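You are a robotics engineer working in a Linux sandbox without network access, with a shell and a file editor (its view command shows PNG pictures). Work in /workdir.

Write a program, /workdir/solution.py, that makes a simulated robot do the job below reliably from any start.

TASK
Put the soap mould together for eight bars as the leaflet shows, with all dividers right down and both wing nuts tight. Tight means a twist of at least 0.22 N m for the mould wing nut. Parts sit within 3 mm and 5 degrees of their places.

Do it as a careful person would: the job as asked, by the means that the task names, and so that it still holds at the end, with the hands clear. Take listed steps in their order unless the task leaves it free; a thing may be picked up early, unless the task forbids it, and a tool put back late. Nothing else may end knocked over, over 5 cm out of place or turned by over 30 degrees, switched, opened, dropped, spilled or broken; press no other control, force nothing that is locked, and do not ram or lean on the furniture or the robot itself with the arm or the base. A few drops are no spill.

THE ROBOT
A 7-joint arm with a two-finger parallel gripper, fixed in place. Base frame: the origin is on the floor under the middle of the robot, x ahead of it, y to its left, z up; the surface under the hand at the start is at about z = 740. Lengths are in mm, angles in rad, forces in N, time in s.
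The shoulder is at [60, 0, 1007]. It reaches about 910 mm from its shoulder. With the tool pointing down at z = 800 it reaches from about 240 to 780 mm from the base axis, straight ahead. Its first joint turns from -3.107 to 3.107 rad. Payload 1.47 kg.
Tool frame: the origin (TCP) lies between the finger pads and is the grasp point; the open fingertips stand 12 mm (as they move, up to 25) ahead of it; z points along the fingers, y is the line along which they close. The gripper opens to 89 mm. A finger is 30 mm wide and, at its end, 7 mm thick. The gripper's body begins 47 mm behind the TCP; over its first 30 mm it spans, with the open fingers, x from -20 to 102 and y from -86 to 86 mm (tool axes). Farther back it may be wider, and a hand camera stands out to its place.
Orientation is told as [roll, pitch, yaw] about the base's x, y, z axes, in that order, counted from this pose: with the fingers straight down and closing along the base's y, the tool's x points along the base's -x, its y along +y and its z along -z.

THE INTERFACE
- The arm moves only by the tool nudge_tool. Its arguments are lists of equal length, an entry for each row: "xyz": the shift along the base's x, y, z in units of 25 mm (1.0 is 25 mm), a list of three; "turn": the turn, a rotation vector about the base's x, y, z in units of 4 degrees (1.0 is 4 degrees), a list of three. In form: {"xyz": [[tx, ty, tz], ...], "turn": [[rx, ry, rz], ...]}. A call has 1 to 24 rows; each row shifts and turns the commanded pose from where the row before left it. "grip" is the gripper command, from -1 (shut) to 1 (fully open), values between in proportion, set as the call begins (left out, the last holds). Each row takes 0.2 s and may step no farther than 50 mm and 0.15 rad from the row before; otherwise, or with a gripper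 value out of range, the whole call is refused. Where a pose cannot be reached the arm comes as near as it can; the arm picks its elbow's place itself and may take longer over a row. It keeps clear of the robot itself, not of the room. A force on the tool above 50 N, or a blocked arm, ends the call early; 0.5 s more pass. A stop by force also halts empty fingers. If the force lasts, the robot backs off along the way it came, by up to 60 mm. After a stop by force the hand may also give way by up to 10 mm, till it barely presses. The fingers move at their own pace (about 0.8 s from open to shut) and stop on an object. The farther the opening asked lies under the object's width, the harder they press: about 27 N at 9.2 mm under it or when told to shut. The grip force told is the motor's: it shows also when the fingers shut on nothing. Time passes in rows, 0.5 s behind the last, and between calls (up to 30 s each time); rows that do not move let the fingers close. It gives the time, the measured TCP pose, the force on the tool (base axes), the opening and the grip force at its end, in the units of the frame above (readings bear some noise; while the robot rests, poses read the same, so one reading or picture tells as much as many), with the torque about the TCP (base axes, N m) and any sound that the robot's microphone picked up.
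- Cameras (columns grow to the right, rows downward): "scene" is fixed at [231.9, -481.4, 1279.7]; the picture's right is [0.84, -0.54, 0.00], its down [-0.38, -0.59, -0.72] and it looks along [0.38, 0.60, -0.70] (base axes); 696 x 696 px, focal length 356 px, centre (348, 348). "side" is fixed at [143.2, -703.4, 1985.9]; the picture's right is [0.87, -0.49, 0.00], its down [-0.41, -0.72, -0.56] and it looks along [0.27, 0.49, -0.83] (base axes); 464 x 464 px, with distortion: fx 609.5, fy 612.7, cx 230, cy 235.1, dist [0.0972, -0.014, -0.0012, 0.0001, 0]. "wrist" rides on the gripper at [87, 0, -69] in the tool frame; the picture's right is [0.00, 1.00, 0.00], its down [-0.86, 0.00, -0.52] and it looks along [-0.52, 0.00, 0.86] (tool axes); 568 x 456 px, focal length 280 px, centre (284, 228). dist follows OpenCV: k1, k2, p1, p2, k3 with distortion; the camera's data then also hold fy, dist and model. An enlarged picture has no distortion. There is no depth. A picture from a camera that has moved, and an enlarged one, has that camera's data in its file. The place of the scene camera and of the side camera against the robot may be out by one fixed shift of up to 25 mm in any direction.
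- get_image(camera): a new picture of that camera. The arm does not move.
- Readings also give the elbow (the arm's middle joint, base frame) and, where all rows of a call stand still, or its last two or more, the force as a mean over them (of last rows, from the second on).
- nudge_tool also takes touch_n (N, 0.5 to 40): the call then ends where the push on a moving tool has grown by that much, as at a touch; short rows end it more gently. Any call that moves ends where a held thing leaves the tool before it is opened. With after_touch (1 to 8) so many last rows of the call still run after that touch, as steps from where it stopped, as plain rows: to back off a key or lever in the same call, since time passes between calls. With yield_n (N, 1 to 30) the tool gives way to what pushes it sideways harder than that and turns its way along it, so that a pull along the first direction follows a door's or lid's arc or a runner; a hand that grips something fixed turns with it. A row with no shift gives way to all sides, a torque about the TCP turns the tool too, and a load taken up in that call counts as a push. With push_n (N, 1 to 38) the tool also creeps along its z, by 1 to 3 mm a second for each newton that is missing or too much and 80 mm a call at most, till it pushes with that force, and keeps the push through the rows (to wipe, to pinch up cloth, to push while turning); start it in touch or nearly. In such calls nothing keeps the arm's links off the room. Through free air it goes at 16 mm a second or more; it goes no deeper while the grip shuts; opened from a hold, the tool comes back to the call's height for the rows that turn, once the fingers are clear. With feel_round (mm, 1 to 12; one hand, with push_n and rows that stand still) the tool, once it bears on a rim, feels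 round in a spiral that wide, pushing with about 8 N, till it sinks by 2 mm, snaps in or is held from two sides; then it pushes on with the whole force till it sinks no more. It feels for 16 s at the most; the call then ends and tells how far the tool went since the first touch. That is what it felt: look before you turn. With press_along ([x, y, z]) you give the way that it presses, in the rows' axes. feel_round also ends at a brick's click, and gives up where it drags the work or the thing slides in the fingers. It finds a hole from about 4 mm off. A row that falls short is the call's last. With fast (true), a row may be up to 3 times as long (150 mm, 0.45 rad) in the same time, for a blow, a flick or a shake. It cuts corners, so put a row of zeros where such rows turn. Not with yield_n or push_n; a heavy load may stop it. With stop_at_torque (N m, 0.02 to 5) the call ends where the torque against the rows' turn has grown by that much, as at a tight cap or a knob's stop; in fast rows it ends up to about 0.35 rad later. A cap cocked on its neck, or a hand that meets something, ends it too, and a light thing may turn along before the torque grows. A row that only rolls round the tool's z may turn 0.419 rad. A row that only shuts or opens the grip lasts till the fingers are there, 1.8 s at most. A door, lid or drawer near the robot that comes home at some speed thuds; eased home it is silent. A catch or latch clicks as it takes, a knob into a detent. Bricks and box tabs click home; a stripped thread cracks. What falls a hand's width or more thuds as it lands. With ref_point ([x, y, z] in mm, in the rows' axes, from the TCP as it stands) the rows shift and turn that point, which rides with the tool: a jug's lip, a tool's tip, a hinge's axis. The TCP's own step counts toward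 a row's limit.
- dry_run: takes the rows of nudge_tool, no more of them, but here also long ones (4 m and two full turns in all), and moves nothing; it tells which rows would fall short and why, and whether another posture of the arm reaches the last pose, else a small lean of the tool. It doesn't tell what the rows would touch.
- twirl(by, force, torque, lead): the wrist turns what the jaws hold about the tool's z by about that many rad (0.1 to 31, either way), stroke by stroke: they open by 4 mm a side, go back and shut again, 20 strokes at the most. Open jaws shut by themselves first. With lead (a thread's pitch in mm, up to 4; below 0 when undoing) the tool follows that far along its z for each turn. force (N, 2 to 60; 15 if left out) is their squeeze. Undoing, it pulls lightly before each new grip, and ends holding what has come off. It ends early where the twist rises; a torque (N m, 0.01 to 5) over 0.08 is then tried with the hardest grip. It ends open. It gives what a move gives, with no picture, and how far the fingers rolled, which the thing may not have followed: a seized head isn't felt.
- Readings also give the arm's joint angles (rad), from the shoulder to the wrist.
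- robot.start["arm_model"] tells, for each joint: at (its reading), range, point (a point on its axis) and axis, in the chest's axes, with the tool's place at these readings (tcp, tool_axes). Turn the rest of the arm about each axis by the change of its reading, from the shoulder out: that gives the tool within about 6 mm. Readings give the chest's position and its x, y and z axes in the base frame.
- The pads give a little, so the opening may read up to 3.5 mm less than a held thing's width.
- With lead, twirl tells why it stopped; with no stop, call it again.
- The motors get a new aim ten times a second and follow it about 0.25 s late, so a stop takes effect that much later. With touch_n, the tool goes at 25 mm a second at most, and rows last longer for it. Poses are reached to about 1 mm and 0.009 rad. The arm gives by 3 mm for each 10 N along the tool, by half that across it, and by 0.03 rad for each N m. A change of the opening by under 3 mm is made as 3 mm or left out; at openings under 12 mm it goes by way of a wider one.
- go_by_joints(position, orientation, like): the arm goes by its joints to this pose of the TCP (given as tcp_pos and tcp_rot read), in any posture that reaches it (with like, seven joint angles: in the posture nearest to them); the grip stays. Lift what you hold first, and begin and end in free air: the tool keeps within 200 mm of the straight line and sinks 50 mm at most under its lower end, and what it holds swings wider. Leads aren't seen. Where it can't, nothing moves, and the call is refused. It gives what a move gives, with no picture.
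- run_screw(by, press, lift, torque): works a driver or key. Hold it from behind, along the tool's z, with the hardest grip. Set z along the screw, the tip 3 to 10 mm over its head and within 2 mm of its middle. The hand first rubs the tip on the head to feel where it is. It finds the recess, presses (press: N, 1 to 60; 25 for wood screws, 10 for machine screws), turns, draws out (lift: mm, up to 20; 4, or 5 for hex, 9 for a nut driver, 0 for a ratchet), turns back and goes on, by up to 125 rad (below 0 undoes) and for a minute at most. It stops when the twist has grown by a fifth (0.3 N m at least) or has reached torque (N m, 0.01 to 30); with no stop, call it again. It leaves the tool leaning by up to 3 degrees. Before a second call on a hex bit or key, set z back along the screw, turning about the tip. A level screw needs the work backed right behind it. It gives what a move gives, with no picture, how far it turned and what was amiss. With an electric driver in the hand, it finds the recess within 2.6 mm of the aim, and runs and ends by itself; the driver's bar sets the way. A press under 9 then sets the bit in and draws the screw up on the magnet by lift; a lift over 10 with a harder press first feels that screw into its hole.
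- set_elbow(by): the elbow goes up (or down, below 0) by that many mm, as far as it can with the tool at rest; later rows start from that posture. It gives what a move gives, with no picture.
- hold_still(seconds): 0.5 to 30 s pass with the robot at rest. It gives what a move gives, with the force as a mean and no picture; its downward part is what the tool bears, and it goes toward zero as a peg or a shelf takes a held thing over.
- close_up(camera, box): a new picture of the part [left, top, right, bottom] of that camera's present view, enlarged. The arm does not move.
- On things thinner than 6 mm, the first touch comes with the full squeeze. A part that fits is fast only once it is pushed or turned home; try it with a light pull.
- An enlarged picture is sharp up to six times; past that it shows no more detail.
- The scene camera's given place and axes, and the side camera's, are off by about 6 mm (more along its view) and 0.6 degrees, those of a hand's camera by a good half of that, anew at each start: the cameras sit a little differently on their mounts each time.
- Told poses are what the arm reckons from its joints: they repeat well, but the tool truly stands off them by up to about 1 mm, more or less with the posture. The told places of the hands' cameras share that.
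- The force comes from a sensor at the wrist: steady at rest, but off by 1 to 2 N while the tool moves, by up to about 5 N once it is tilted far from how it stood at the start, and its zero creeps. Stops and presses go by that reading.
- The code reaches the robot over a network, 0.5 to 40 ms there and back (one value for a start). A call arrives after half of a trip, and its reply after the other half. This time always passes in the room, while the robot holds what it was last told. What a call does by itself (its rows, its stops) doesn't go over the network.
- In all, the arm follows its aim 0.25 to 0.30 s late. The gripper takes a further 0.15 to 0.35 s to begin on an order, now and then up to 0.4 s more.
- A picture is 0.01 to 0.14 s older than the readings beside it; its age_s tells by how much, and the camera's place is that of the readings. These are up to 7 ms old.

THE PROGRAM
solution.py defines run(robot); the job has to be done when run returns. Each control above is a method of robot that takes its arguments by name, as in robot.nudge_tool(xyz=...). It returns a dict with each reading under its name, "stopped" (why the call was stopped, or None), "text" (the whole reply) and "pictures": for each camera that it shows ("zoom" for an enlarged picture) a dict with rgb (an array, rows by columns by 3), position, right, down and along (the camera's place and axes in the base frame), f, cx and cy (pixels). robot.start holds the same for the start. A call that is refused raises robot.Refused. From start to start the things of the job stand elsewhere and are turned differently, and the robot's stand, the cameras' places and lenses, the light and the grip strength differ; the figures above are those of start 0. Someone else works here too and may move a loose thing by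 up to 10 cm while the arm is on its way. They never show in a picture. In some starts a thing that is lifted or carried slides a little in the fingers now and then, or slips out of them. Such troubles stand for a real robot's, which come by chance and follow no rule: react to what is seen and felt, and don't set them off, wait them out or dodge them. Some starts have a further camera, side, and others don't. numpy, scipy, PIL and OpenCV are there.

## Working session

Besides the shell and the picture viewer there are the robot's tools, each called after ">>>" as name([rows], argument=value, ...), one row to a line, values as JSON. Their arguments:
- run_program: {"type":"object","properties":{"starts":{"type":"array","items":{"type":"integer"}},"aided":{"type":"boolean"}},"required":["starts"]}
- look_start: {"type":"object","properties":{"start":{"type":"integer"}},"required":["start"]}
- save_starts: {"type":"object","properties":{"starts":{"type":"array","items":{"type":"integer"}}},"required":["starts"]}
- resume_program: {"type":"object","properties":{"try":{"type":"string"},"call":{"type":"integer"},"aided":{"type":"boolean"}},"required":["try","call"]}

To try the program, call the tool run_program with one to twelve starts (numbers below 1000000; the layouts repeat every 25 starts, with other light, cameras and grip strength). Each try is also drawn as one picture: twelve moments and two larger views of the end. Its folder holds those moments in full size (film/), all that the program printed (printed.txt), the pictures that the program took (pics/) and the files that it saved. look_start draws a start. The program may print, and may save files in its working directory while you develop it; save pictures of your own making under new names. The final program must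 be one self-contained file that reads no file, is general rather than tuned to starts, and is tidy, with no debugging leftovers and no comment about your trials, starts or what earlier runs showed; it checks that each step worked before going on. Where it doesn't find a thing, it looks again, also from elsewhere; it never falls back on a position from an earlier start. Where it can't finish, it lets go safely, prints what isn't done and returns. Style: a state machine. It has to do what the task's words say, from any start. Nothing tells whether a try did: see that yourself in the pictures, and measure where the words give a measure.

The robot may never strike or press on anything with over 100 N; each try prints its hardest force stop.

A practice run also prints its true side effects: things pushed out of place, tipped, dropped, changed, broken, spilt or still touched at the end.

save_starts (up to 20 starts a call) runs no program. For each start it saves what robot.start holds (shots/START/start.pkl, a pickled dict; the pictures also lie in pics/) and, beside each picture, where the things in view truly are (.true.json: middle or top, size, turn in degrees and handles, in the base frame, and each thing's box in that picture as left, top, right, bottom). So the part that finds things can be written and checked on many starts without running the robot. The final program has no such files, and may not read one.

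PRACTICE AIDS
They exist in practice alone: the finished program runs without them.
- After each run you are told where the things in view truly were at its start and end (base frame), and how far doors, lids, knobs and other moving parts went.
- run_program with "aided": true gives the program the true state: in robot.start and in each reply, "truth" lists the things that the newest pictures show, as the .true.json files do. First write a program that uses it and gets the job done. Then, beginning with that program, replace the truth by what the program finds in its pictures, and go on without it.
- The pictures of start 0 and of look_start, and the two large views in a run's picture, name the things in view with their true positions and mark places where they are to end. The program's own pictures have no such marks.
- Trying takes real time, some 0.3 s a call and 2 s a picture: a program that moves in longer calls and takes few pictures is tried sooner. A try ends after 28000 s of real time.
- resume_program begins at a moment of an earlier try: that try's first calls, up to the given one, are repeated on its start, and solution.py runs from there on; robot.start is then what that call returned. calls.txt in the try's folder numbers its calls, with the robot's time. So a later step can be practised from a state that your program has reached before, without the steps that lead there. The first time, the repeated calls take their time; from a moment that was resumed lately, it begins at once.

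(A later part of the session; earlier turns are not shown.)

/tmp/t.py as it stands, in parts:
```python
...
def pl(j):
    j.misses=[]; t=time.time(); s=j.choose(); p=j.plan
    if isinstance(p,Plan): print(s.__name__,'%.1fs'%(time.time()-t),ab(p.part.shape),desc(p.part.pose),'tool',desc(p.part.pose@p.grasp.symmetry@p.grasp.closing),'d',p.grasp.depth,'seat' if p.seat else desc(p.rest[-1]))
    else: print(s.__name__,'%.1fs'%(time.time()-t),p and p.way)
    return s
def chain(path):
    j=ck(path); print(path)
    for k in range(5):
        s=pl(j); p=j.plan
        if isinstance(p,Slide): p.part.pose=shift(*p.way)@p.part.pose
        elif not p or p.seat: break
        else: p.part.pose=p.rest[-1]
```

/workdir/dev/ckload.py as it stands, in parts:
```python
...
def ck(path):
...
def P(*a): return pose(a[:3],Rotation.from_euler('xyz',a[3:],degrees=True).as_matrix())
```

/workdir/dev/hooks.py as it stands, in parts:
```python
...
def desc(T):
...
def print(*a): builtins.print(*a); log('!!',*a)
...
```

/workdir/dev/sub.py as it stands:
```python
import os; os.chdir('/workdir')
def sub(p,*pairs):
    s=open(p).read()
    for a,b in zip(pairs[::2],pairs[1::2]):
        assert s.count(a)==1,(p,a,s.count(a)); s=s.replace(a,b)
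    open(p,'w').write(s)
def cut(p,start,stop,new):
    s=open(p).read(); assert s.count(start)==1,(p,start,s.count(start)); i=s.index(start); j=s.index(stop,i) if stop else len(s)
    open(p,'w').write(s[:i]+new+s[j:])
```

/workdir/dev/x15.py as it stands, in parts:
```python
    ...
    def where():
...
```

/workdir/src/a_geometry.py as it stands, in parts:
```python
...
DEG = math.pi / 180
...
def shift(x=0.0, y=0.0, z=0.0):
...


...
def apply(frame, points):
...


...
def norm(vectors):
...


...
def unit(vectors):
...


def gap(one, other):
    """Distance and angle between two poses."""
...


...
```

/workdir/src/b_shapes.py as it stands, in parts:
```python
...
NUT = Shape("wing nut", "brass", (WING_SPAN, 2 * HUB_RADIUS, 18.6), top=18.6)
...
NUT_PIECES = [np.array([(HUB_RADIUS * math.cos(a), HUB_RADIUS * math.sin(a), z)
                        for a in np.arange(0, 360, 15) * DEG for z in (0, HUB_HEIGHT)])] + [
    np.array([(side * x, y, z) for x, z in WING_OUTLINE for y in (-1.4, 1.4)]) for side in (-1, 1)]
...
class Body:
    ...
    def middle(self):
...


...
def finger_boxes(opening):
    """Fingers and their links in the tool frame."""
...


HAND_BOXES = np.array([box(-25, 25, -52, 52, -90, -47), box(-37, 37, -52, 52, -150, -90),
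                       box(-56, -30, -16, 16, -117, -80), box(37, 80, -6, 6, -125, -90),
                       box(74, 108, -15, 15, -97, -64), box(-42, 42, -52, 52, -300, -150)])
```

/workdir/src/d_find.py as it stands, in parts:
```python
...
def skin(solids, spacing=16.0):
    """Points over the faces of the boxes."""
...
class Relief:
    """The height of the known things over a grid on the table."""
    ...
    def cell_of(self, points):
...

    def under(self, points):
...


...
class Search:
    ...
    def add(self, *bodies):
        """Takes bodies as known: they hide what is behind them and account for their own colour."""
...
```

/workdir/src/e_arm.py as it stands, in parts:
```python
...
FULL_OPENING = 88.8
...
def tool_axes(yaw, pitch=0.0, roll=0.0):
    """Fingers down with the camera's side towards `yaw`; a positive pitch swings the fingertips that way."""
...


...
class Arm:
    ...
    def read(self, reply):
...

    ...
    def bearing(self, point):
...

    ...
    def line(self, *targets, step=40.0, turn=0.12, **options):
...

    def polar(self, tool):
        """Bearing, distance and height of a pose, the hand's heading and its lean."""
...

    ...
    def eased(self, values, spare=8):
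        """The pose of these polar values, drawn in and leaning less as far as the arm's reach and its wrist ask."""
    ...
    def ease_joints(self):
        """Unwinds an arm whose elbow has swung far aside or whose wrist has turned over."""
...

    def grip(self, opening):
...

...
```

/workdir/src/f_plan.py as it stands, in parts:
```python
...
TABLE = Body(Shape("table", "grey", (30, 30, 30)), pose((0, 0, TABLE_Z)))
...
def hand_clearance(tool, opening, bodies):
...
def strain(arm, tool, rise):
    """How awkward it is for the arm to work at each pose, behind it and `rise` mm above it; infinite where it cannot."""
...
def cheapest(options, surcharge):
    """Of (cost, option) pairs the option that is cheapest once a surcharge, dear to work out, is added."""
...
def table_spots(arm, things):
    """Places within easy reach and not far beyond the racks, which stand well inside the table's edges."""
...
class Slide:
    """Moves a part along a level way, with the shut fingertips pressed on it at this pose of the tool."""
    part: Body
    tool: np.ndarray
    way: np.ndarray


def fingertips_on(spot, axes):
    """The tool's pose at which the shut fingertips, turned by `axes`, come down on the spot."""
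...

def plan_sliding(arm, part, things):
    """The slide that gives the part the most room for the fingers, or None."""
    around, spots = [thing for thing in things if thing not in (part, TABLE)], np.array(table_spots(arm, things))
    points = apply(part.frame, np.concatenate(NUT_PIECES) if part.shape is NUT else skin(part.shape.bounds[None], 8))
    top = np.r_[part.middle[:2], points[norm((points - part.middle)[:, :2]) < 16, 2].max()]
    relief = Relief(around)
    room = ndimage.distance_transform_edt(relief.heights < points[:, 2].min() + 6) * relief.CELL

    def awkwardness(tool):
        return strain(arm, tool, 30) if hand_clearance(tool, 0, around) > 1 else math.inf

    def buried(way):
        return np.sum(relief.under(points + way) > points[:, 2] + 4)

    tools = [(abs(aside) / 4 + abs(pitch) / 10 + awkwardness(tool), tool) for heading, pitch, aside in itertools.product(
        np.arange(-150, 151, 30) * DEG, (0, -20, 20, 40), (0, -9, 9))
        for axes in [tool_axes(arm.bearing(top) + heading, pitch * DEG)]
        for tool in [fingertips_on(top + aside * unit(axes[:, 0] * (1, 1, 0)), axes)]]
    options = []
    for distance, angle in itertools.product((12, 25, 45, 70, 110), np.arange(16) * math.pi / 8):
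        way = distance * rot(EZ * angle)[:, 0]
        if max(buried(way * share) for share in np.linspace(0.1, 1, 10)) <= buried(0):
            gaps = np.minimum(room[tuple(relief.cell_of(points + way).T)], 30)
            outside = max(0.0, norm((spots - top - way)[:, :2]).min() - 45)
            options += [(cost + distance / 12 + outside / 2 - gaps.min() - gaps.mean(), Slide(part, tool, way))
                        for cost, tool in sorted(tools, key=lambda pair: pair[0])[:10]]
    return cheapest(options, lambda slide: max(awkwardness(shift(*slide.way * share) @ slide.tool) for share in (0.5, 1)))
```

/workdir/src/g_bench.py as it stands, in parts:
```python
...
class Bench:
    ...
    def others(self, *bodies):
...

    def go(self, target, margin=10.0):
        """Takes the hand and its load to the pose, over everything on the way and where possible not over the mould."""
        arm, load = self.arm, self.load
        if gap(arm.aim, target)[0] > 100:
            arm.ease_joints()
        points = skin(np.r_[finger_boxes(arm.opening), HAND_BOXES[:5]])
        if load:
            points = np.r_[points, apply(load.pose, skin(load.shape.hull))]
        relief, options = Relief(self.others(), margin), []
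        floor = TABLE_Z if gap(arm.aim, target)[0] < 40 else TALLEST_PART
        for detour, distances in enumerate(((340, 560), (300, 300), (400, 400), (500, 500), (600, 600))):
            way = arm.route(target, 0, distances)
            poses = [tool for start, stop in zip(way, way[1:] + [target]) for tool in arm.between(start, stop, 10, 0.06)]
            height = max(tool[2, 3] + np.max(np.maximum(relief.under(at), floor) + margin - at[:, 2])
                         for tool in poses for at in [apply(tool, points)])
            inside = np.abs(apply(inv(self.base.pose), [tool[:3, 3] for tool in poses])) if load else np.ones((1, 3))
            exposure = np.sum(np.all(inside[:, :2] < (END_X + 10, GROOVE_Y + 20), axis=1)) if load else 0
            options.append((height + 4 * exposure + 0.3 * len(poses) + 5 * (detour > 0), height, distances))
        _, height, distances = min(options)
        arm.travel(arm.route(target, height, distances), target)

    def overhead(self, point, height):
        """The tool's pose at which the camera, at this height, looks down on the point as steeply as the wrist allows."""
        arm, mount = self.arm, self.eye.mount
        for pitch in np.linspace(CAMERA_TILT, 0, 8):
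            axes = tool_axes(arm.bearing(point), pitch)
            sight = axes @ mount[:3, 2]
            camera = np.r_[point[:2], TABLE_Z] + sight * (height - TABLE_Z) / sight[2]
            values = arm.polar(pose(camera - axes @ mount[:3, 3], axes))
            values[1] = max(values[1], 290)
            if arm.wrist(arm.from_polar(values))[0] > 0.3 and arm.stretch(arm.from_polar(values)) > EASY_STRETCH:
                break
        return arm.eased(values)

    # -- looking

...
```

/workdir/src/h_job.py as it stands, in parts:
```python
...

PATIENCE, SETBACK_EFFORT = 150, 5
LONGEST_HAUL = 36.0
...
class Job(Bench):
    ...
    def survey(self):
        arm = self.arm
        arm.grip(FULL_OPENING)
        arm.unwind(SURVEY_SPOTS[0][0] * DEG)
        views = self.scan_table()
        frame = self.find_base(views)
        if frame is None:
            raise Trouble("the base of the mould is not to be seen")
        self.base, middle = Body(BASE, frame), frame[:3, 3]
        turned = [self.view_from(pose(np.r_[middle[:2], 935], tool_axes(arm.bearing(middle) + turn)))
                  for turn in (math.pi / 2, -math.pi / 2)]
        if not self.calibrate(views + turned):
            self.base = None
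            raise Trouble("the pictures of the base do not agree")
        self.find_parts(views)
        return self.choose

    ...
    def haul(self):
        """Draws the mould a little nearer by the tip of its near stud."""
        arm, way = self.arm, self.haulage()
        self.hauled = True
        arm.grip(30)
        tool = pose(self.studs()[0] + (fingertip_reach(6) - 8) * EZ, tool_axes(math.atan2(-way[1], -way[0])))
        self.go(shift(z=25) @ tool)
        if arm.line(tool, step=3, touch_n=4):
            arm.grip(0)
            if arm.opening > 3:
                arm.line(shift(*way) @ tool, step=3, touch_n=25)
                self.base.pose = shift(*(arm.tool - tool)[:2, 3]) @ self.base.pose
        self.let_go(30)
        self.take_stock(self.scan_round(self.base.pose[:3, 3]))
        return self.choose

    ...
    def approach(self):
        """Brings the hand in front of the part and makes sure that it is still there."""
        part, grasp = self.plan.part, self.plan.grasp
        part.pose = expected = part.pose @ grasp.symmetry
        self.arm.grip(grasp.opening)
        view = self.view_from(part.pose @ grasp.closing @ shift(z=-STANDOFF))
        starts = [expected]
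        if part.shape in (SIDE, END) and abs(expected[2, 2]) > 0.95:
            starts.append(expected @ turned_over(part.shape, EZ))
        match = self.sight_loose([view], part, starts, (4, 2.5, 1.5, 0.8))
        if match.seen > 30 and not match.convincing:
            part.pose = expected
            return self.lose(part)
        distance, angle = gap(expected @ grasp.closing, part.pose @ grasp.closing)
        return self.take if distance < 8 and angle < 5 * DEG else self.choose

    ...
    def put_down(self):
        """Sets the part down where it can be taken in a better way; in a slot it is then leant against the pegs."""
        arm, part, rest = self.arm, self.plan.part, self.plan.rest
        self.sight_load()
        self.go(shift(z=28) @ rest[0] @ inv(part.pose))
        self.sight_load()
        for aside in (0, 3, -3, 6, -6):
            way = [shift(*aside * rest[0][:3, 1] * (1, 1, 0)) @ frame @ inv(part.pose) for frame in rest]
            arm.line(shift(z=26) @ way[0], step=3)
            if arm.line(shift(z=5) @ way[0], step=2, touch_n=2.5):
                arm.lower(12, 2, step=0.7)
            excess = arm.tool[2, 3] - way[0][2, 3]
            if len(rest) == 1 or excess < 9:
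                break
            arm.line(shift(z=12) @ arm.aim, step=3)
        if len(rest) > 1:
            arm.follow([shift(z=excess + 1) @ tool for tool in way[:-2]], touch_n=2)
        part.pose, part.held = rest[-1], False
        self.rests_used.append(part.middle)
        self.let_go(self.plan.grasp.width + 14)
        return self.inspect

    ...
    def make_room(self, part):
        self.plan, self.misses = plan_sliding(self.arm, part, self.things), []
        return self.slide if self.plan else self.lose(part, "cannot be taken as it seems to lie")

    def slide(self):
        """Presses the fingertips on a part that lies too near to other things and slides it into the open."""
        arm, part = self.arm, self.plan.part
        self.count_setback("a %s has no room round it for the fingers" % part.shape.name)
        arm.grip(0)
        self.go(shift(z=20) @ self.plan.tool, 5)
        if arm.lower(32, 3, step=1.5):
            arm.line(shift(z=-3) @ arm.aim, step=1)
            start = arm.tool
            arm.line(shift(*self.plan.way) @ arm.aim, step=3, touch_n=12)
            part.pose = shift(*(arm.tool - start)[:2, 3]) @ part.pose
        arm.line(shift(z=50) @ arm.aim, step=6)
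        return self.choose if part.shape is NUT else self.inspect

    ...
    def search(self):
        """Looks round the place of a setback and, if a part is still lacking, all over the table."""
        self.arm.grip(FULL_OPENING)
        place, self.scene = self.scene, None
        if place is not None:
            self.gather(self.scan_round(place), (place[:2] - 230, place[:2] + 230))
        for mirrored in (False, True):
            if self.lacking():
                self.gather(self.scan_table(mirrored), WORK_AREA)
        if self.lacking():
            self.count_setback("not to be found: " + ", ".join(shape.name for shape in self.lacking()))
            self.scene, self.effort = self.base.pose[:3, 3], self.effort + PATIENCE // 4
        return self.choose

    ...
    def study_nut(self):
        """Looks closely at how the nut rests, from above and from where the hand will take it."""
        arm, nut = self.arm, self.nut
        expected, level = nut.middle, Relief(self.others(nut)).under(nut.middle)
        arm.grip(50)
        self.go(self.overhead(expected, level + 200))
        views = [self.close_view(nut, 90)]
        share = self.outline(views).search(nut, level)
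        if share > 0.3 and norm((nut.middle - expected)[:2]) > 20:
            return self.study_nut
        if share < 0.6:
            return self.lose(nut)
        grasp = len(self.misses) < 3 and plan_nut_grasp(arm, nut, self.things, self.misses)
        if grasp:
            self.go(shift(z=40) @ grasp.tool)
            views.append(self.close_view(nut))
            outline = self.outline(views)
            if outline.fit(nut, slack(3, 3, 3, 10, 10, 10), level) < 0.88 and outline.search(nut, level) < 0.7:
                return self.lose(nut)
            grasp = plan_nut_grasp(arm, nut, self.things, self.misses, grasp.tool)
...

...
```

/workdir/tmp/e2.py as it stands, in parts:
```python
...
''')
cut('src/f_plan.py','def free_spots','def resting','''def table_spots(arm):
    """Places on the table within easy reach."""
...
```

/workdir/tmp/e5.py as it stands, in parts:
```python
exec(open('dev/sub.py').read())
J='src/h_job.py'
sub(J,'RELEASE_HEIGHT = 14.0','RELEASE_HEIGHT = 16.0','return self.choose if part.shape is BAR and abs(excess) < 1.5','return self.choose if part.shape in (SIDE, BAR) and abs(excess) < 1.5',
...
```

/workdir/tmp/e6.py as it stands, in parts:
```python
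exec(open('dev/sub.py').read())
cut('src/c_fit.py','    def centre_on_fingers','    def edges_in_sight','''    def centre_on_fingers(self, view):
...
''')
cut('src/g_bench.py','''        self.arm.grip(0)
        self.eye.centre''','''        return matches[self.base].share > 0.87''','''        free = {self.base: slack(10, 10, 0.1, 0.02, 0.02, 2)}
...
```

View /workdir/tmp/a.png

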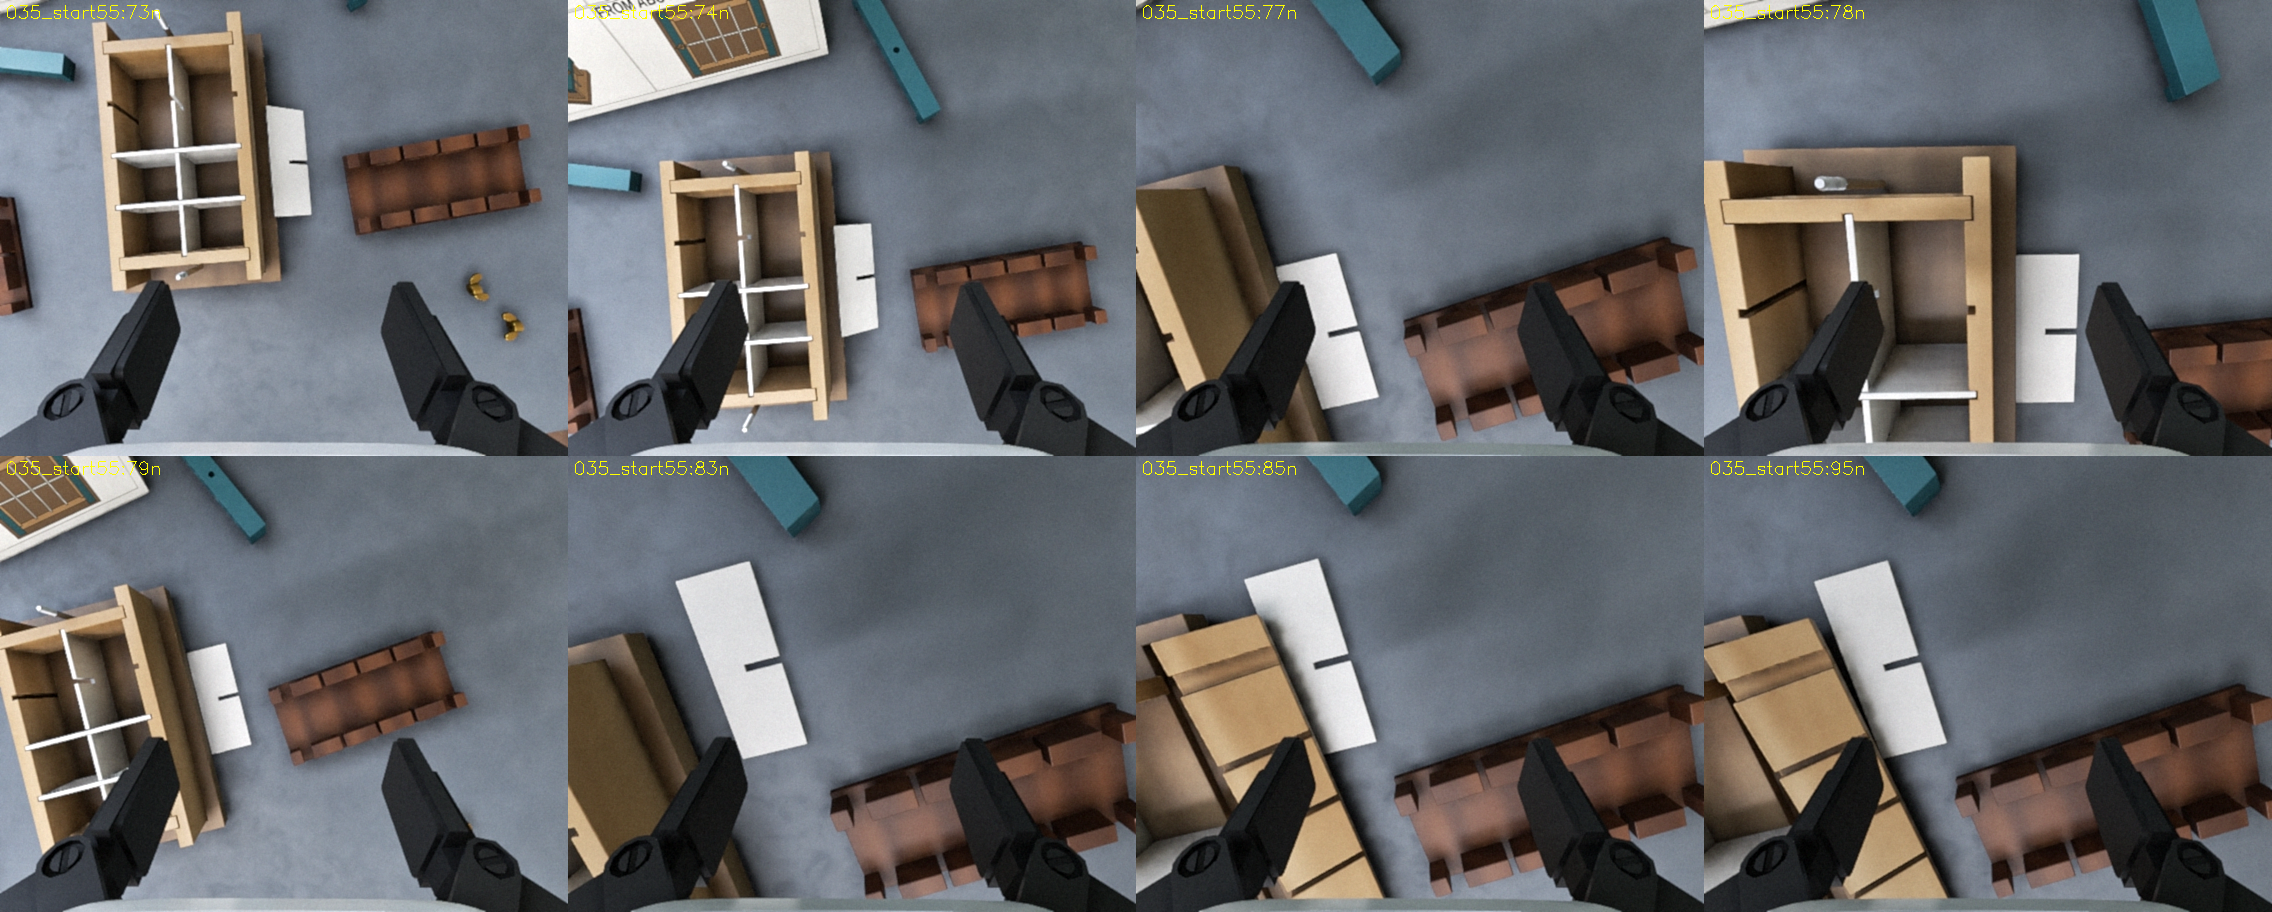

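```bash
cd /workdir; W=130 ./lg runs/035_start55 | sed -n '/== slide #651/,/== slide #680/p'; ./sv 2 1 035_start55:84n 035_start55:86n
```

```text
== slide #651
!! Setback: a cross divider has no room round it for the fingers
 #652 n1 grip=-1.0 p 599.1 -32.1 981.3 F -0.2 -0.1 0.3 M -0.01 0.00 0.03 o0.0 e 0.1 0.1 -0.5
 #653 n10 p 593.9 -106.3 850.5 F -0.3 -0.1 0.3 M 0.01 -0.05 0.01 o0.0 e 0.4 0.3 0.7
 #654 n4 p 593.2 -106.8 788.4 F 0.0 -0.5 0.4 M 0.06 0.00 0.01 o0.0 e -0.3 -0.2 0.2
 #655 n22 touch=3 p 593.4 -106.8 768.5 F -0.2 -0.2 0.7 M 0.03 -0.03 0.02 o0.0 TOUCH17: e -0.1 -0.2 0.0
 #656 n3 p 593.8 -106.9 768.5 F -2.4 0.3 5.9 M 0.04 0.02 0.02 o0.0 e 0.3 -0.3 3.0
 #657 n24 touch=12 p 660.2 -133.3 768.2 F -2.1 0.7 5.1 M 0.04 -0.01 0.02 o0.0 
 #658 n13 touch=12 p 695.3 -148.3 768.3 F -1.6 0.3 4.4 M 0.04 -0.02 0.01 o0.0 e 0.2 0.4 2.8
 #659 n9 p 694.7 -148.2 814.9 F -0.4 -0.2 0.1 M 0.01 -0.07 0.00 o0.0 e -0.4 0.5 -0.6
== inspect #659
 #660 n1 grip=1.0 p 694.9 -148.3 815.3 F -0.2 -0.2 0.3 M 0.02 -0.04 0.00 o88.8 e -0.2 0.4 -0.2
 #661 n15 p 644.0 -204.6 837.4 F -0.2 0.1 0.1 M -0.02 -0.02 0.01 o88.8 e 0.0 0.1 -0.3
 #662 n1 p 643.8 -204.7 837.5 F -0.3 0.0 0.2 M 0.00 -0.02 0.01 o88.8 e -0.2 0.0 -0.2
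 #664 n9 p 674.4 -71.9 847.3 F 0.2 0.0 0.2 M -0.01 0.02 0.01 o88.8 e -0.1 0.1 -0.5
 #665 n1 p 674.9 -71.8 837.6 F -0.3 0.0 0.2 M -0.01 -0.03 0.01 o88.8 e 0.4 0.2 -0.1
 best v[83, 84] CD 230/230 e78 [696.87 -122.61 740.84 | -91.02 -0.00 -5.19] d[-0.46 1.16 0.49 -1.02 -0.03 -0.]
== choose #666
== slide #666
!! Setback: a cross divider has no room round it for the fingers
 #667 n1 grip=-1.0 p 674.9 -72.3 839.5 F 0.6 -0.5 2.9 M -0.01 -0.05 0.00 o0.0 e 0.4 -0.3 1.8
 #668 n5 p 693.8 -147.7 847.1 F -0.4 0.3 0.1 M -0.05 -0.04 0.01 o0.0 e -0.8 -0.2 -1.0
 #669 n3 p 694.7 -147.4 788.6 F -0.5 0.0 0.4 M -0.01 -0.07 0.01 o0.0 e 0.1 0.1 0.4
 #670 n22 touch=3 p 694.6 -147.2 768.5 F -0.6 -0.2 0.4 M 0.01 -0.09 0.01 o0.0 TOUCH16: e -0.0 0.3 0.0
 #671 n3 p 695.5 -147.2 768.4 F -2.2 0.2 4.7 M 0.04 0.00 0.02 o0.0 e 0.9 0.3 2.9
 #672 n4 touch=12 p 683.8 -146.9 768.3 F 0.4 0.1 4.3 M 0.03 0.00 0.00 o0.0 e 1.2 0.6 2.8
 #673 n9 p 682.4 -147.5 815.7 F -0.5 0.0 0.2 M 0.00 -0.07 0.01 o0.0 e -0.2 0.0 0.2
== inspect #673
 #674 n1 grip=1.0 p 682.5 -147.5 815.7 F -0.4 0.1 0.3 M -0.02 -0.06 0.01 o88.8 e -0.1 0.0 0.2
 #675 n5 p 630.6 -203.4 837.5 F -0.4 -0.1 0.4 M 0.01 -0.04 0.03 o88.8 e -1.1 0.3 -0.2
 #676 n1 p 631.0 -203.3 837.7 F -0.4 0.0 0.3 M -0.01 -0.04 0.02 o88.8 e -0.7 0.4 0.0
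 #678 n9 p 662.7 -70.7 847.4 F -0.4 0.1 0.4 M -0.02 -0.03 0.01 o88.8 e 0.0 0.4 -0.4
 #679 n1 p 662.5 -71.0 837.7 F -0.3 -0.1 0.1 M 0.00 -0.04 0.01 o88.8 e -0.2 0.1 0.0
 best v[85, 86] CD 166/231 e70 [685.47 -122.41 741.37 | -90.22 -0.08 -5.23] d[0.3 0.63 -0.07 -0.22 0.03 -0.08]
== choose #680
== slide #680
```

View /workdir/tmp/a.png

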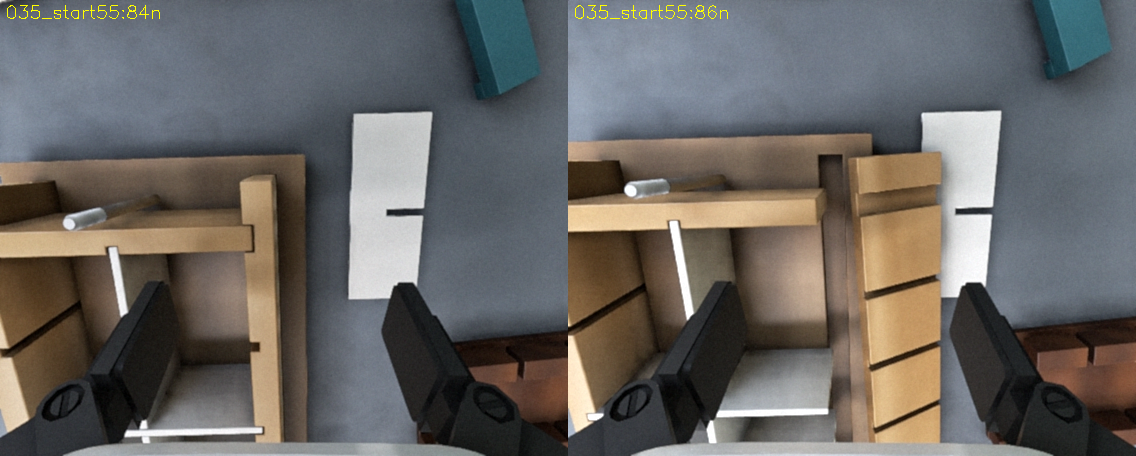

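```bash
cd /workdir; cat src/a_geometry.py | sed -n 1,102p; cat src/d_find.py
```

```text
"""Puts the eight-bar soap mould together, step by step as its leaflet shows.

Lengths are in mm, angles in rad, forces in N. A pose is a 4 x 4 matrix. The frame of a
board-like part has its origin in the middle of its top face, x along it and z up.
"""
import contextlib
import functools
import itertools
import math
import re
from dataclasses import dataclass, replace

import cv2
import numpy as np
from scipy import ndimage, optimize
from scipy.spatial.transform import Rotation

DEG = math.pi / 180
EX, EY, EZ = np.eye(3)


# ---------------------------------------------------------------- poses

def rot(vector):
    return Rotation.from_rotvec(np.asarray(vector, float)).as_matrix()


def rot_vector(matrix):
    return Rotation.from_matrix(matrix).as_rotvec()


def pose(position=(0, 0, 0), axes=None):
    result = np.eye(4)
    result[:3, 3] = position
    if axes is not None:
        result[:3, :3] = axes
    return result


def flat_pose(x, y, z, yaw=0.0):
    return pose((x, y, z), rot(EZ * yaw))


def shift(x=0.0, y=0.0, z=0.0):
    return pose((x, y, z))


def spin(vector):
    return pose(axes=rot(vector))


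def inv(frame):
    return pose(-frame[:3, :3].T @ frame[:3, 3], frame[:3, :3].T)


def apply(frame, points):
    return np.asarray(points, float) @ frame[:3, :3].T + frame[:3, 3]


def yaw_of(frame):
    return math.atan2(frame[1, 0], frame[0, 0])


def wrap(angle, period=2 * math.pi):
    return (angle + period / 2) % period - period / 2


def norm(vectors):
    return np.linalg.norm(vectors, axis=-1)


def dot(one, other):
    return np.sum(one * other, axis=-1)


def unit(vectors):
    vectors = np.asarray(vectors, float)
    return vectors / (norm(vectors)[..., None] + 1e-12)


def gap(one, other):
    """Distance and angle between two poses."""
    return norm(one[:3, 3] - other[:3, 3]), norm(rot_vector(one[:3, :3] @ other[:3, :3].T))


def blend(one, other, share):
    turn = rot_vector(other[:3, :3] @ one[:3, :3].T)
    return pose(one[:3, 3] + share * (other[:3, 3] - one[:3, 3]), rot(share * turn) @ one[:3, :3])


def box(x0, x1, y0, y1, z0, z1):
    return np.sort(np.array([[x0, y0, z0], [x1, y1, z1]], float), axis=0)


def grown(solids, margin):
    return solids + np.array([[-margin], [margin]])


def corners(bounds):
    return np.array(list(itertools.product(*bounds.T)))


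# ---------------------------------------------------------------- finding things on the table

HALF_TURN = spin(EZ * math.pi)


def outline_mask(eye, view, frame, solids, grow=0):
    """The pixels that the boxes cover."""
    mask = np.zeros((view.height, view.width), np.uint8)
    to_camera = inv(eye.camera(view)) @ frame
    for solid in grown(solids, grow):
        points = apply(to_camera, corners(solid))
        if points[:, 2].max() > 10:
            points[:, 2] = np.maximum(points[:, 2], 10)
            cv2.fillConvexPoly(mask, cv2.convexHull(np.int32(np.round(view.pixels(points)))), 1)
    return mask > 0


def skin(solids, spacing=16.0):
    """Points over the faces of the boxes."""
    points = []
    for low, high in solids:
        grid = np.array(list(itertools.product(*(np.linspace(a, b, math.ceil((b - a) / spacing) + 1)
                                                 for a, b in zip(low, high)))))
        points.append(grid[np.any((grid == low) | (grid == high), axis=1)])
    return np.concatenate(points)


def table_grid(area):
    """A table of points, 3 mm apart, over an area of the table."""
    (x0, y0), (x1, y1) = area
    return np.float32(np.moveaxis(np.mgrid[x0:x1:3, y0:y1:3, TABLE_Z:TABLE_Z + 1], 0, -1)[:, :, 0])


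class Relief:
    """The height of the known things over a grid on the table."""
    CELL, ORIGIN, CELLS = 3.0, np.array([0.0, -900.0]), (400, 600)

    def __init__(self, bodies, grow=0.0):
        self.heights = np.full(self.CELLS, TABLE_Z)
        for body in bodies:
            for solid in grown(body.shape.hull, grow):
                low, high = np.sort(self.cell_of(apply(body.frame, corners(solid))), axis=0)[[0, -1]]
                window = tuple(slice(first, last + 1) for first, last in zip(low, high))
                places = self.ORIGIN + self.CELL * np.moveaxis(np.mgrid[window], 0, -1)
                tops = 2000 - first_hit(np.dstack([places, np.full(places.shape[:2], 2000)]), -EZ, body.frame, solid[None])
                self.heights[window] = np.maximum(self.heights[window], tops)

    def cell_of(self, points):
        return np.clip(np.int32((points[..., :2] - self.ORIGIN) / self.CELL + 0.5), 0, np.subtract(self.CELLS, 1))

    def under(self, points):
        cells = self.cell_of(points)
        return self.heights[cells[..., 0], cells[..., 1]]


@dataclass
class Attitude:
    """A way to rest: the turn that brings a face up, that face's heights, and the span of its roll, pitch and yaw."""
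    face: np.ndarray
    heights: tuple
    spans: tuple = (0.0, 0.0, math.pi)


class Search:
    """Looks in several views for a part's upper face: a rectangle of its colour, brighter than what is round it."""

    def __init__(self, eye, views, known):
        self.eye, self.views, self.known = eye, views, []
        self.random = np.random.default_rng(len(known))
        self.depths = [np.where(outline_mask(eye, view, view.tool, np.r_[finger_boxes(view.opening), HAND_BOXES[:1]], 3),
                                0, 3000).astype(np.float32) for view in views]
        self.covers = [np.full(depth.shape, "", "U5") for depth in self.depths]
        self.add(*known)

    def add(self, *bodies):
        """Takes bodies as known: they hide what is behind them and account for their own colour."""
        self.known += bodies
        self.relief = Relief([body for body in self.known if not body.held], -1.0)
        for body, (view, depth, cover) in itertools.product(bodies, zip(self.views, self.depths, self.covers)):
            frame = view.frame_of(body)
            rows, columns = np.nonzero(outline_mask(self.eye, view, frame, body.shape.hull, 3))
            start, rays = self.eye.camera(view)[:3, 3], self.eye.rays(view, np.c_[columns, rows])
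            depth[rows, columns] = np.minimum(depth[rows, columns], first_hit(start, rays, frame, body.shape.hull))
            cover[rows, columns] = body.shape.colour.split()[-1]

    def layers(self, colour):
        """For each view: the key channel, the colour's likeness, its part that is not accounted for, and depth."""
        for view, depth, cover in zip(self.views, self.depths, self.covers):
            like = view.likeness(colour)
            key = view.key(colour) / view.grey().mean() if colour in KEY_CHANNEL else like
            yield np.float32(np.dstack([key, like, like * (cover != colour.split()[-1]), depth]))

    def readings(self, layers, points):
        """What each view's layers hold at a table of points, and which of these the view shows."""
        for view, layer in zip(self.views, layers):
            to_camera = np.float32(inv(self.eye.camera(view)))
            in_camera = (points.reshape(-1, 3) @ to_camera[:3, :3].T + to_camera[:3, 3]).reshape(points.shape)
            values = cv2.remap(layer, np.float32(view.pixels(in_camera)), None, cv2.INTER_LINEAR)
            yield values, in_camera[..., 2] < values[..., 3] + 4

    def presence(self, layers, points, own_colour=0.0):
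        """How surely the views show the colour at the points, counting less where known things have it."""
        total, count = 0.0, 0.5
        for values, shown in self.readings(layers, points):
            total, count = total + shown * (values[..., 2] + own_colour * (values[..., 1] - values[..., 2])), count + shown
        return total / count

    def scores(self, layers, size, centres, axes, blur):
        """How well rectangles with these centres and axes fit; `blur` is how far their edges may be off."""
        spread = np.linspace(-0.44, 0.44, 6)
        rim = np.array([(x, side / 2, 0) for side in (-1, 1) for x in spread]
                       + [(side / 2, y, 0) for side in (-1, 1) for y in (-0.25, 0.25)])
        out = np.trunc(2 * rim)
        local = np.r_[rim * size - out * np.minimum(blur, size / 2), rim * size + out * (blur + 0.7)]
        points = np.float32(centres[:, None] + local @ np.swapaxes(axes, 1, 2))
        total, count = 0.0, 0.5
        for values, shown in self.readings(layers, points):
            (inside, outside), shown = np.split(values, 2, axis=1), np.logical_and(*np.split(shown, 2, axis=1))
            step = np.clip(5 * (inside[..., 0] - outside[..., 0]), -0.5, 1)
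            total = total + shown * (inside[..., 1] * (0.6 * step + 0.3) + 0.4 * inside[..., 2] - 0.3)
            count = count + shown
        face = points[:, :len(rim)]
        back = face - 0.8 * size[2] * axes[:, None, :, 2]
        sunk = np.maximum(ramp(self.relief.under(back) - back[..., 2], 3, 9).mean(axis=1),
                          ramp(self.relief.under(face) - face[..., 2], -5, -2)[:, :12].mean(axis=1) * (size[2] > 10))
        return (total / count) @ np.r_[np.full(12, 0.7 / 12), np.full(4, 0.3 / 4)] - 0.5 * sunk

    def rectangles(self, shape, attitude, area):
        """The likeliest poses of the shape in this attitude, with their scores."""
        layers, random = list(self.layers(shape.colour)), self.random
        size = np.abs(attitude.face @ shape.size)
        spans = np.array(attitude.spans)
        places = np.float32(random.uniform(np.r_[area[0], attitude.heights[0]], np.r_[area[1], attitude.heights[1]],
                                           (600, 600, 3)))
        odds = (self.presence(layers, places, 0.5) ** 4).ravel() + 1e-9
        centres = places.reshape(-1, 3)[random.choice(odds.size, 20000, p=odds / odds.sum(dtype=float))]
        angles = random.uniform(-spans, spans, centres.shape) * random.random((len(centres), 1)) ** (1, 1, 0)
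        for blur, count in ((5, 400), (5, 300), (4, 300), (4, 200), (3, 200), (3, 100), (2, 100), (2, 100), (1.5, 40)):
            axes = Rotation.from_euler("xyz", angles).as_matrix()
            scores = self.scores(layers, size, centres, axes, blur)
            order = np.argsort(-scores)
            niches = np.round(np.c_[centres / (4 * blur), wrap(angles[:, 2], math.pi) / 0.15])[order]
            best = order[np.sort(np.unique(niches, axis=0, return_index=True)[1])[:count]]
            results = [(scores[k], pose(centres[k], axes[k])) for k in best]
            parents = np.repeat(best, 4000 // len(best))
            stride = blur * random.random((len(parents), 1)) * (np.diff(parents, prepend=-1) == 0)[:, None]
            moves = random.normal(size=(len(parents), 3)) * stride * (4, 1, 2)
            centres = centres[parents] + np.einsum("nij,nj->ni", axes[parents], moves)
            centres[:, 2] = np.clip(centres[:, 2], *attitude.heights)
            angles = angles[parents] + random.normal(size=(len(parents), 3)) * stride * (5, 4, 2) / size[[1, 0, 0]]
            angles[:, :2] = np.clip(angles[:, :2], -spans[:2], spans[:2])
        to_shape = shift(z=-size[2] / 2) @ pose(axes=attitude.face) @ shift(*-shape.middle)
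        return [(score, frame @ to_shape) for score, frame in results]

    def leaflet(self, area):
        """The pose of the leaflet, from the straight edge along which it stands on the table; None if none is seen."""
        places = table_grid(area)
        white = np.uint8(self.presence(self.layers(LEAFLET.colour), places) > 0.45)
        patches = cv2.findContours(white, cv2.RETR_EXTERNAL, cv2.CHAIN_APPROX_SIMPLE)[0]
        if max(map(cv2.contourArea, patches), default=0) < 1000:
            return None
        paper = cv2.fillConvexPoly(0 * white, cv2.convexHull(max(patches, key=cv2.contourArea)), 1) > 0
        fronts = {}
        for yaw in np.arange(-40, 41, 2) * DEG:
            depths = places[paper] @ rot(EZ * yaw)[:, 0]
            fronts[yaw] = places[paper][depths < depths.min() + 14]
        yaw = max(fronts, key=lambda angle: len(fronts[angle]))
        return flat_pose(*fronts[yaw].mean(axis=0), yaw - math.pi / 2) @ shift(y=-8) @ spin(EX * LEAFLET_SLOPE)

    def brass_spots(self, area):
        """Places where the views agree on brass that lies on top of the known things, the surest first."""
        places = table_grid(area)
        places[..., 2] = self.relief.under(places) + NUT.middle[2]
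        amount = cv2.GaussianBlur(np.float32(self.presence(self.layers("brass"), places)), (0, 0), 2.5)
        peaks = (amount == ndimage.maximum_filter(amount, 15)) & (amount > 0.05)
        return sorted(zip(amount[peaks], places[peaks]), key=lambda spot: -spot[0])
```

```bash
cd /workdir; python3 - <<'E'
exec(open('dev/sub.py').read())
s=open('src/f_plan.py').read()
i=s.index('def plan_sliding(')
s=s[:i]+'''def shortest_ways(tolls, start):
    """Over a grid with a toll for each cell: the length of the best way to each cell, and a function for its cells."""
    strides = norm(np.moveaxis(np.mgrid[-1:2, -1:2], 0, -1))
    lengths = np.full(tolls.shape, math.inf)
    lengths[start] = 0
    for _ in range(len(tolls)):
        lengths = np.minimum(lengths, ndimage.grey_erosion(lengths, structure=-strides) + tolls)
    padded = np.pad(lengths, 1, constant_values=math.inf)

    def way_to(cell):
        if cell == start:
            return []
        near = padded[cell[0]:cell[0] + 3, cell[1]:cell[1] + 3] + np.where(strides, strides, math.inf)
        return way_to(tuple(np.add(cell, np.unravel_index(near.argmin(), (3, 3))) - 1)) + [cell]
    return lengths, way_to


def plan_sliding(arm, part, things, used):
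    """The slide that gives the hand the most room round the part, away from the places `used` before; or None."""
    around, spots = [thing for thing in things if thing not in (part, TABLE)], np.array(table_spots(arm, things))
    points = apply(part.frame, np.concatenate(NUT_PIECES) if part.shape is NUT else skin(part.shape.bounds[None], 8))
    top = np.r_[part.middle[:2], points[norm((points - part.middle)[:, :2]) < 16, 2].max()]
    relief, level = Relief(around), points[:, 2].min()
    room = np.min([ndimage.distance_transform_edt(relief.heights < level + height) * relief.CELL - berth
                   for height, berth in ((6, 0), (45, 40))], axis=0)
    shifts, here = np.moveaxis(np.mgrid[-240:241:6, -240:241:6, 0:1], 0, -1), (40, 40)
    cells = tuple(np.moveaxis(relief.cell_of(points + shifts), -1, 0))
    buried, gaps = np.sum(relief.heights[cells] > points[:, 2] + 4, axis=-1), np.minimum(room[cells], 30)
    outside = np.maximum(norm((top + shifts - spots)[..., :2]).min(axis=-1) - 45, 0)
    tolls = np.where((buried <= buried[here]) & (outside <= outside[here] + 50), (30 - gaps.min(axis=-1)) / 60, math.inf)
    lengths, way_to = shortest_ways(tolls, here)
    costs = (lengths / 6 + outside / 2 - gaps.min(axis=-1) - gaps.mean(axis=-1)
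             + 15 * np.sum(norm((top + shifts - np.array(used))[..., :2]) < 30, axis=-1))
    costs[here] = math.inf
    ends = [tuple(cell) for cell in np.argwhere((costs == ndimage.minimum_filter(costs, 5)) & (costs < math.inf))]

    def awkwardness(tool):
        return strain(arm, tool, 30) if hand_clearance(tool, 0, around) > 1 else math.inf

    tools = [(abs(aside) / 4 + abs(pitch) / 10 + awkwardness(tool), tool) for heading, pitch, aside in itertools.product(
        np.arange(-150, 151, 30) * DEG, (0, -20, 20, 40), (0, -9, 9))
        for axes in [tool_axes(arm.bearing(top) + heading, pitch * DEG)]
        for tool in [fingertips_on(top + aside * unit(axes[:, 0] * (1, 1, 0)), axes)]]
    options = [(cost + costs[end], Slide(part, tool, [shifts[cell][0] for cell in way_to(end)]))
               for end in ends for cost, tool in sorted(tools, key=lambda pair: pair[0])[:15]]
    return cheapest(options, lambda slide: max(awkwardness(shift(*step) @ slide.tool) for step in slide.way[::-3]))

'''
s=s.replace('''    """Moves a part along a level way, with the shut fingertips pressed on it at this pose of the tool."""
    part: Body
    tool: np.ndarray
    way: np.ndarray''','''    """Moves a part through level shifts, with the shut fingertips pressed on it at this pose of the tool."""
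    part: Body
    tool: np.ndarray
    way: list''')
open('src/f_plan.py','w').write(s)
sub('src/h_job.py','''        self.plan, self.misses = plan_sliding(self.arm, part, self.things), []
''','''        self.rests_used.append(part.middle)
        self.plan, self.misses = plan_sliding(self.arm, part, self.things, self.rests_used), []
''',
'''        arm.grip(0)
        self.go(shift(z=20) @ self.plan.tool, 5)
''','''        self.set_fingers(0)
        self.go(shift(z=20) @ self.plan.tool, 5)
''',
'''arm.line(shift(*self.plan.way) @ arm.aim, step=3, touch_n=12)''','''arm.line(*(shift(*step) @ arm.aim for step in self.plan.way), step=4.5, touch_n=12)''',
'''        self.hauled = True
        arm.grip(30)
''','''        self.hauled = True
        self.set_fingers(30)
''',
'''        self.arm.grip(grasp.opening)
        view =''','''        self.set_fingers(grasp.opening)
        view =''',
'''        arm.grip(FULL_OPENING)
        top, turn =''','''        self.set_fingers(FULL_OPENING)
        top, turn =''',
'''        self.arm.grip(FULL_OPENING)
        place, self.scene''','''        self.set_fingers(FULL_OPENING)
        place, self.scene''',
'''        arm.grip(50)
''','''        self.set_fingers(50)
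''',
'PATIENCE, SETBACK_EFFORT = 150, 5','PATIENCE, SETBACK_EFFORT = 400, 5')
sub('src/g_bench.py','''    def go(self, target, margin=10.0):
        """Takes the hand and its load to the pose, over everything on the way and where possible not over the mould."""
        arm, load = self.arm, self.load
        if gap(arm.aim, target)[0] > 100:
            arm.ease_joints()
        points = skin(np.r_[finger_boxes(arm.opening), HAND_BOXES[:5]])
''','''    def lifted_clear(self, tool, openings, margin):
        """The tool's pose, raised as far as the hand needs to be clear of all things at each of these openings."""
        points = apply(tool, np.concatenate([hand_skin(opening) for opening in openings]))
        return shift(z=max(0.0, np.max(Relief(self.others(), margin).under(points) - points[:, 2]))) @ tool

    def set_fingers(self, opening):
        """Opens or shuts the empty hand, after rising as far as the fingers need for that."""
        arm = self.arm
        raised = self.lifted_clear(arm.aim, np.linspace(arm.opening, opening, 4), 6)
        if gap(raised, arm.aim)[0] > 1:
            arm.line(arm.eased(arm.polar(raised), 2), step=12)
        arm.grip(opening)

    def go(self, target, margin=10.0):
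        """Takes the hand and its load to the pose, over everything on the way and where possible not over the mould."""
        arm, load = self.arm, self.load
        if gap(arm.aim, target)[0] > 100:
            arm.ease_joints()
        points = hand_skin(arm.opening)
''',
'''                break
        return arm.eased(values)
''','''                break
        return arm.eased(arm.polar(self.lifted_clear(arm.eased(values), [arm.opening], 12)))
''')
sub('src/d_find.py','''def table_grid(area):''','''def hand_skin(opening):
    return skin(np.r_[finger_boxes(opening), HAND_BOXES[:5]])


def table_grid(area):''')
E
cat > /tmp/v.py <<'E'
exec(open('/tmp/t.py').read().replace("p and p.way","p and (desc(p.part.pose),p.way[len(p.way)//2],p.way[-1],len(p.way),desc(p.tool))").replace("shift(*p.way)","shift(*p.way[-1])"))
for c in ('035_start78/ck_683_choose.pkl','035_start55/ck_623_choose.pkl','035_start55/ck_651_choose.pkl','035_start55/ck_666_choose.pkl','035_start83/ck_355_choose.pkl','035_start83/ck_470_choose.pkl','034_start55/ck_419_choose.pkl'): chain(c)
j=ck('034_start61/ck_966_study_nut.pkl')
j.nut.pose=P(509.64,-356.89,756.47,101.15,-22.25,56.01); m=[]
s=plan_sliding(j.arm,j.nut,j.things,[j.nut.middle]); print(np.array(s.way)[:,:2].tolist(),desc(s.tool))
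j=ck('035_start55/ck_666_choose.pkl'); print(desc(j.arm.aim),desc(j.lifted_clear(j.arm.aim,np.linspace(88,0,4),6)))
E
python3 /tmp/v.py
```

```text
035_start78/ck_683_choose.pkl
slide 1.7s ('[530.54 -12.76 742.00 | 90.00 0.00 176.53]', array([6, 0, 0]), array([6, 0, 0]), 1, '[529.02 -37.71 768.17 | 180.00 0.00 55.43]')
slide 1.4s ('[536.54 -12.76 742.00 | 90.00 0.00 176.53]', array([-6,  0,  0]), array([-6,  0,  0]), 1, '[535.02 -37.71 768.17 | 180.00 0.00 -64.52]')
slide 1.4s ('[530.54 -12.76 742.00 | 90.00 0.00 176.53]', array([6, 0, 0]), array([6, 0, 0]), 1, '[529.02 -37.71 768.17 | 180.00 0.00 55.43]')
slide 1.4s ('[536.54 -12.76 742.00 | 90.00 0.00 176.53]', array([-6,  0,  0]), array([-6,  0,  0]), 1, '[535.02 -37.71 768.17 | 180.00 0.00 -64.52]')
slide 1.4s ('[530.54 -12.76 742.00 | 90.00 0.00 176.53]', array([6, 0, 0]), array([6, 0, 0]), 1, '[529.02 -37.71 768.17 | 180.00 0.00 55.43]')
035_start55/ck_623_choose.pkl
slide 1.4s ('[588.43 -77.70 763.55 | 62.70 0.22 174.80]', array([ 48, -42,   0]), array([ 90, -66,   0]), 15, '[586.47 -99.82 786.23 | 180.00 0.00 -10.70]')
slide 1.5s ('[678.43 -143.70 763.55 | 62.70 0.22 174.80]', array([  0, -24,   0]), array([ -6, -36,   0]), 6, '[676.47 -165.82 786.23 | 180.00 0.00 -15.03]')
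slide 1.5s ('[672.43 -179.70 763.55 | 62.70 0.22 174.80]', array([  0, -18,   0]), array([  0, -30,   0]), 5, '[670.47 -201.82 786.23 | 180.00 0.00 -18.27]')
slide 1.5s ('[672.43 -209.70 763.55 | 62.70 0.22 174.80]', array([  6, -18,   0]), array([  6, -30,   0]), 5, '[670.47 -231.82 786.23 | 180.00 0.00 -20.77]')
slide 1.8s ('[678.43 -239.70 763.55 | 62.70 0.22 174.80]', array([ -18, -126,    0]), array([-138, -180,    0]), 41, '[668.26 -262.83 790.08 | 180.00 -20.00 7.02]')
035_start55/ck_651_choose.pkl
slide 1.5s ('[595.78 -81.75 742.00 | -90.00 0.00 -5.22]', array([ 48, -36,   0]), array([ 84, -60,   0]), 14, '[593.51 -106.64 768.17 | 180.00 0.00 -71.27]')
approach 1.3s CD [679.78 -141.75 742.00 | -90.00 0.00 -5.22] tool [672.79 -166.21 766.70 | -180.00 -12.00 -5.22] d 2.8000000000000105 [516.88 383.45 799.25 | -90.00 53.82 -179.99]
approach 0.1s CD [516.88 383.45 799.25 | -90.00 53.82 -179.99] tool [537.53 382.48 827.48 | 125.93 43.20 -133.36] d 28 seat
035_start55/ck_666_choose.pkl
slide 1.5s ('[696.87 -122.61 742.00 | -90.00 -0.00 -5.19]', array([-18, -18,   0]), array([-18, -24,   0]), 4, '[694.61 -147.51 768.17 | 180.00 0.00 -13.06]')
approach 1.3s CD [678.87 -146.61 742.00 | -90.00 -0.00 -5.19] tool [671.90 -171.08 766.70 | 180.00 -12.00 -5.19] d 2.8000000000000105 [516.88 383.45 799.25 | -90.00 53.82 -179.99]
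approach 0.1s CD [516.88 383.45 799.25 | -90.00 53.82 -179.99] tool [537.53 382.48 827.48 | 125.93 43.20 -133.36] d 28 seat
035_start83/ck_355_choose.pkl
slide 1.5s ('[505.07 103.96 742.00 | -90.00 0.00 18.07]', array([-72, -30,   0]), array([-126,  -84,    0]), 23, '[512.83 80.19 768.17 | 180.00 0.00 -49.97]')
approach 1.2s CD [379.07 19.96 742.00 | -90.00 0.00 18.07] tool [396.99 -0.49 768.58 | -180.00 28.00 18.07] d 2.8000000000000105 [521.63 -14.79 802.48 | -90.00 -59.30 -90.01]
approach 0.1s CD [521.63 -14.79 802.48 | -90.00 -59.30 -90.01] tool [521.53 -32.76 832.75 | -141.38 35.12 24.68] d 28 seat
035_start83/ck_470_choose.pkl
slide 1.3s ('[646.65 145.81 763.83 | -63.10 -0.11 37.27]', array([ 24, -24,   0]), array([ 30, -42,   0]), 7, '[660.17 128.08 786.56 | 180.00 0.00 12.04]')
slide 1.3s ('[676.65 103.81 763.83 | -63.10 -0.11 37.27]', array([-12, -18,   0]), array([-12, -30,   0]), 5, '[690.17 86.08 786.56 | 180.00 0.00 7.77]')
slide 1.3s ('[664.65 73.81 763.83 | -63.10 -0.11 37.27]', array([24, 18,  0]), array([42, 18,  0]), 7, '[678.17 56.08 786.56 | 180.00 0.00 5.18]')
slide 1.3s ('[706.65 91.81 763.83 | -63.10 -0.11 37.27]', array([-6, 18,  0]), array([-6, 30,  0]), 5, '[720.17 74.08 786.56 | 180.00 0.00 6.40]')
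slide 1.3s ('[700.65 121.81 763.83 | -63.10 -0.11 37.27]', array([-36, -30,   0]), array([-60, -30,   0]), 10, '[714.17 104.08 786.56 | 180.00 0.00 9.03]')
034_start55/ck_419_choose.pkl
slide 1.5s ('[576.88 227.52 747.52 | -83.12 -0.06 33.24]', array([30,  6,  0]), array([54, 12,  0]), 9, '[590.49 206.76 771.98 | 180.00 0.00 21.32]')
slide 1.3s ('[630.88 239.52 747.52 | -83.12 -0.06 33.24]', array([12, 18,  0]), array([18, 24,  0]), 4, '[644.49 218.76 771.98 | 180.00 0.00 20.54]')
slide 1.3s ('[648.88 263.52 747.52 | -83.12 -0.06 33.24]', array([-18, -18,   0]), array([-18, -24,   0]), 4, '[662.49 242.76 771.98 | 180.00 0.00 21.97]')
slide 1.3s ('[630.88 239.52 747.52 | -83.12 -0.06 33.24]', array([-18, -12,   0]), array([-24, -18,   0]), 4, '[644.49 218.76 771.98 | 180.00 0.00 20.54]')
slide 1.3s ('[606.88 221.52 747.52 | -83.12 -0.06 33.24]', array([30, 30,  0]), array([42, 48,  0]), 8, '[620.49 200.76 771.98 | 180.00 0.00 19.73]')
[[6, -6], [12, -12], [12, -18], [12, -24], [12, -30], [12, -36], [12, -42], [12, -48], [12, -54], [12, -60]] [517.59 -361.43 788.25 | 180.00 0.00 -38.31]
[674.55 -71.99 837.70 | 180.00 -17.77 -6.78] [674.55 -71.99 844.71 | 180.00 -17.77 -6.78]
```

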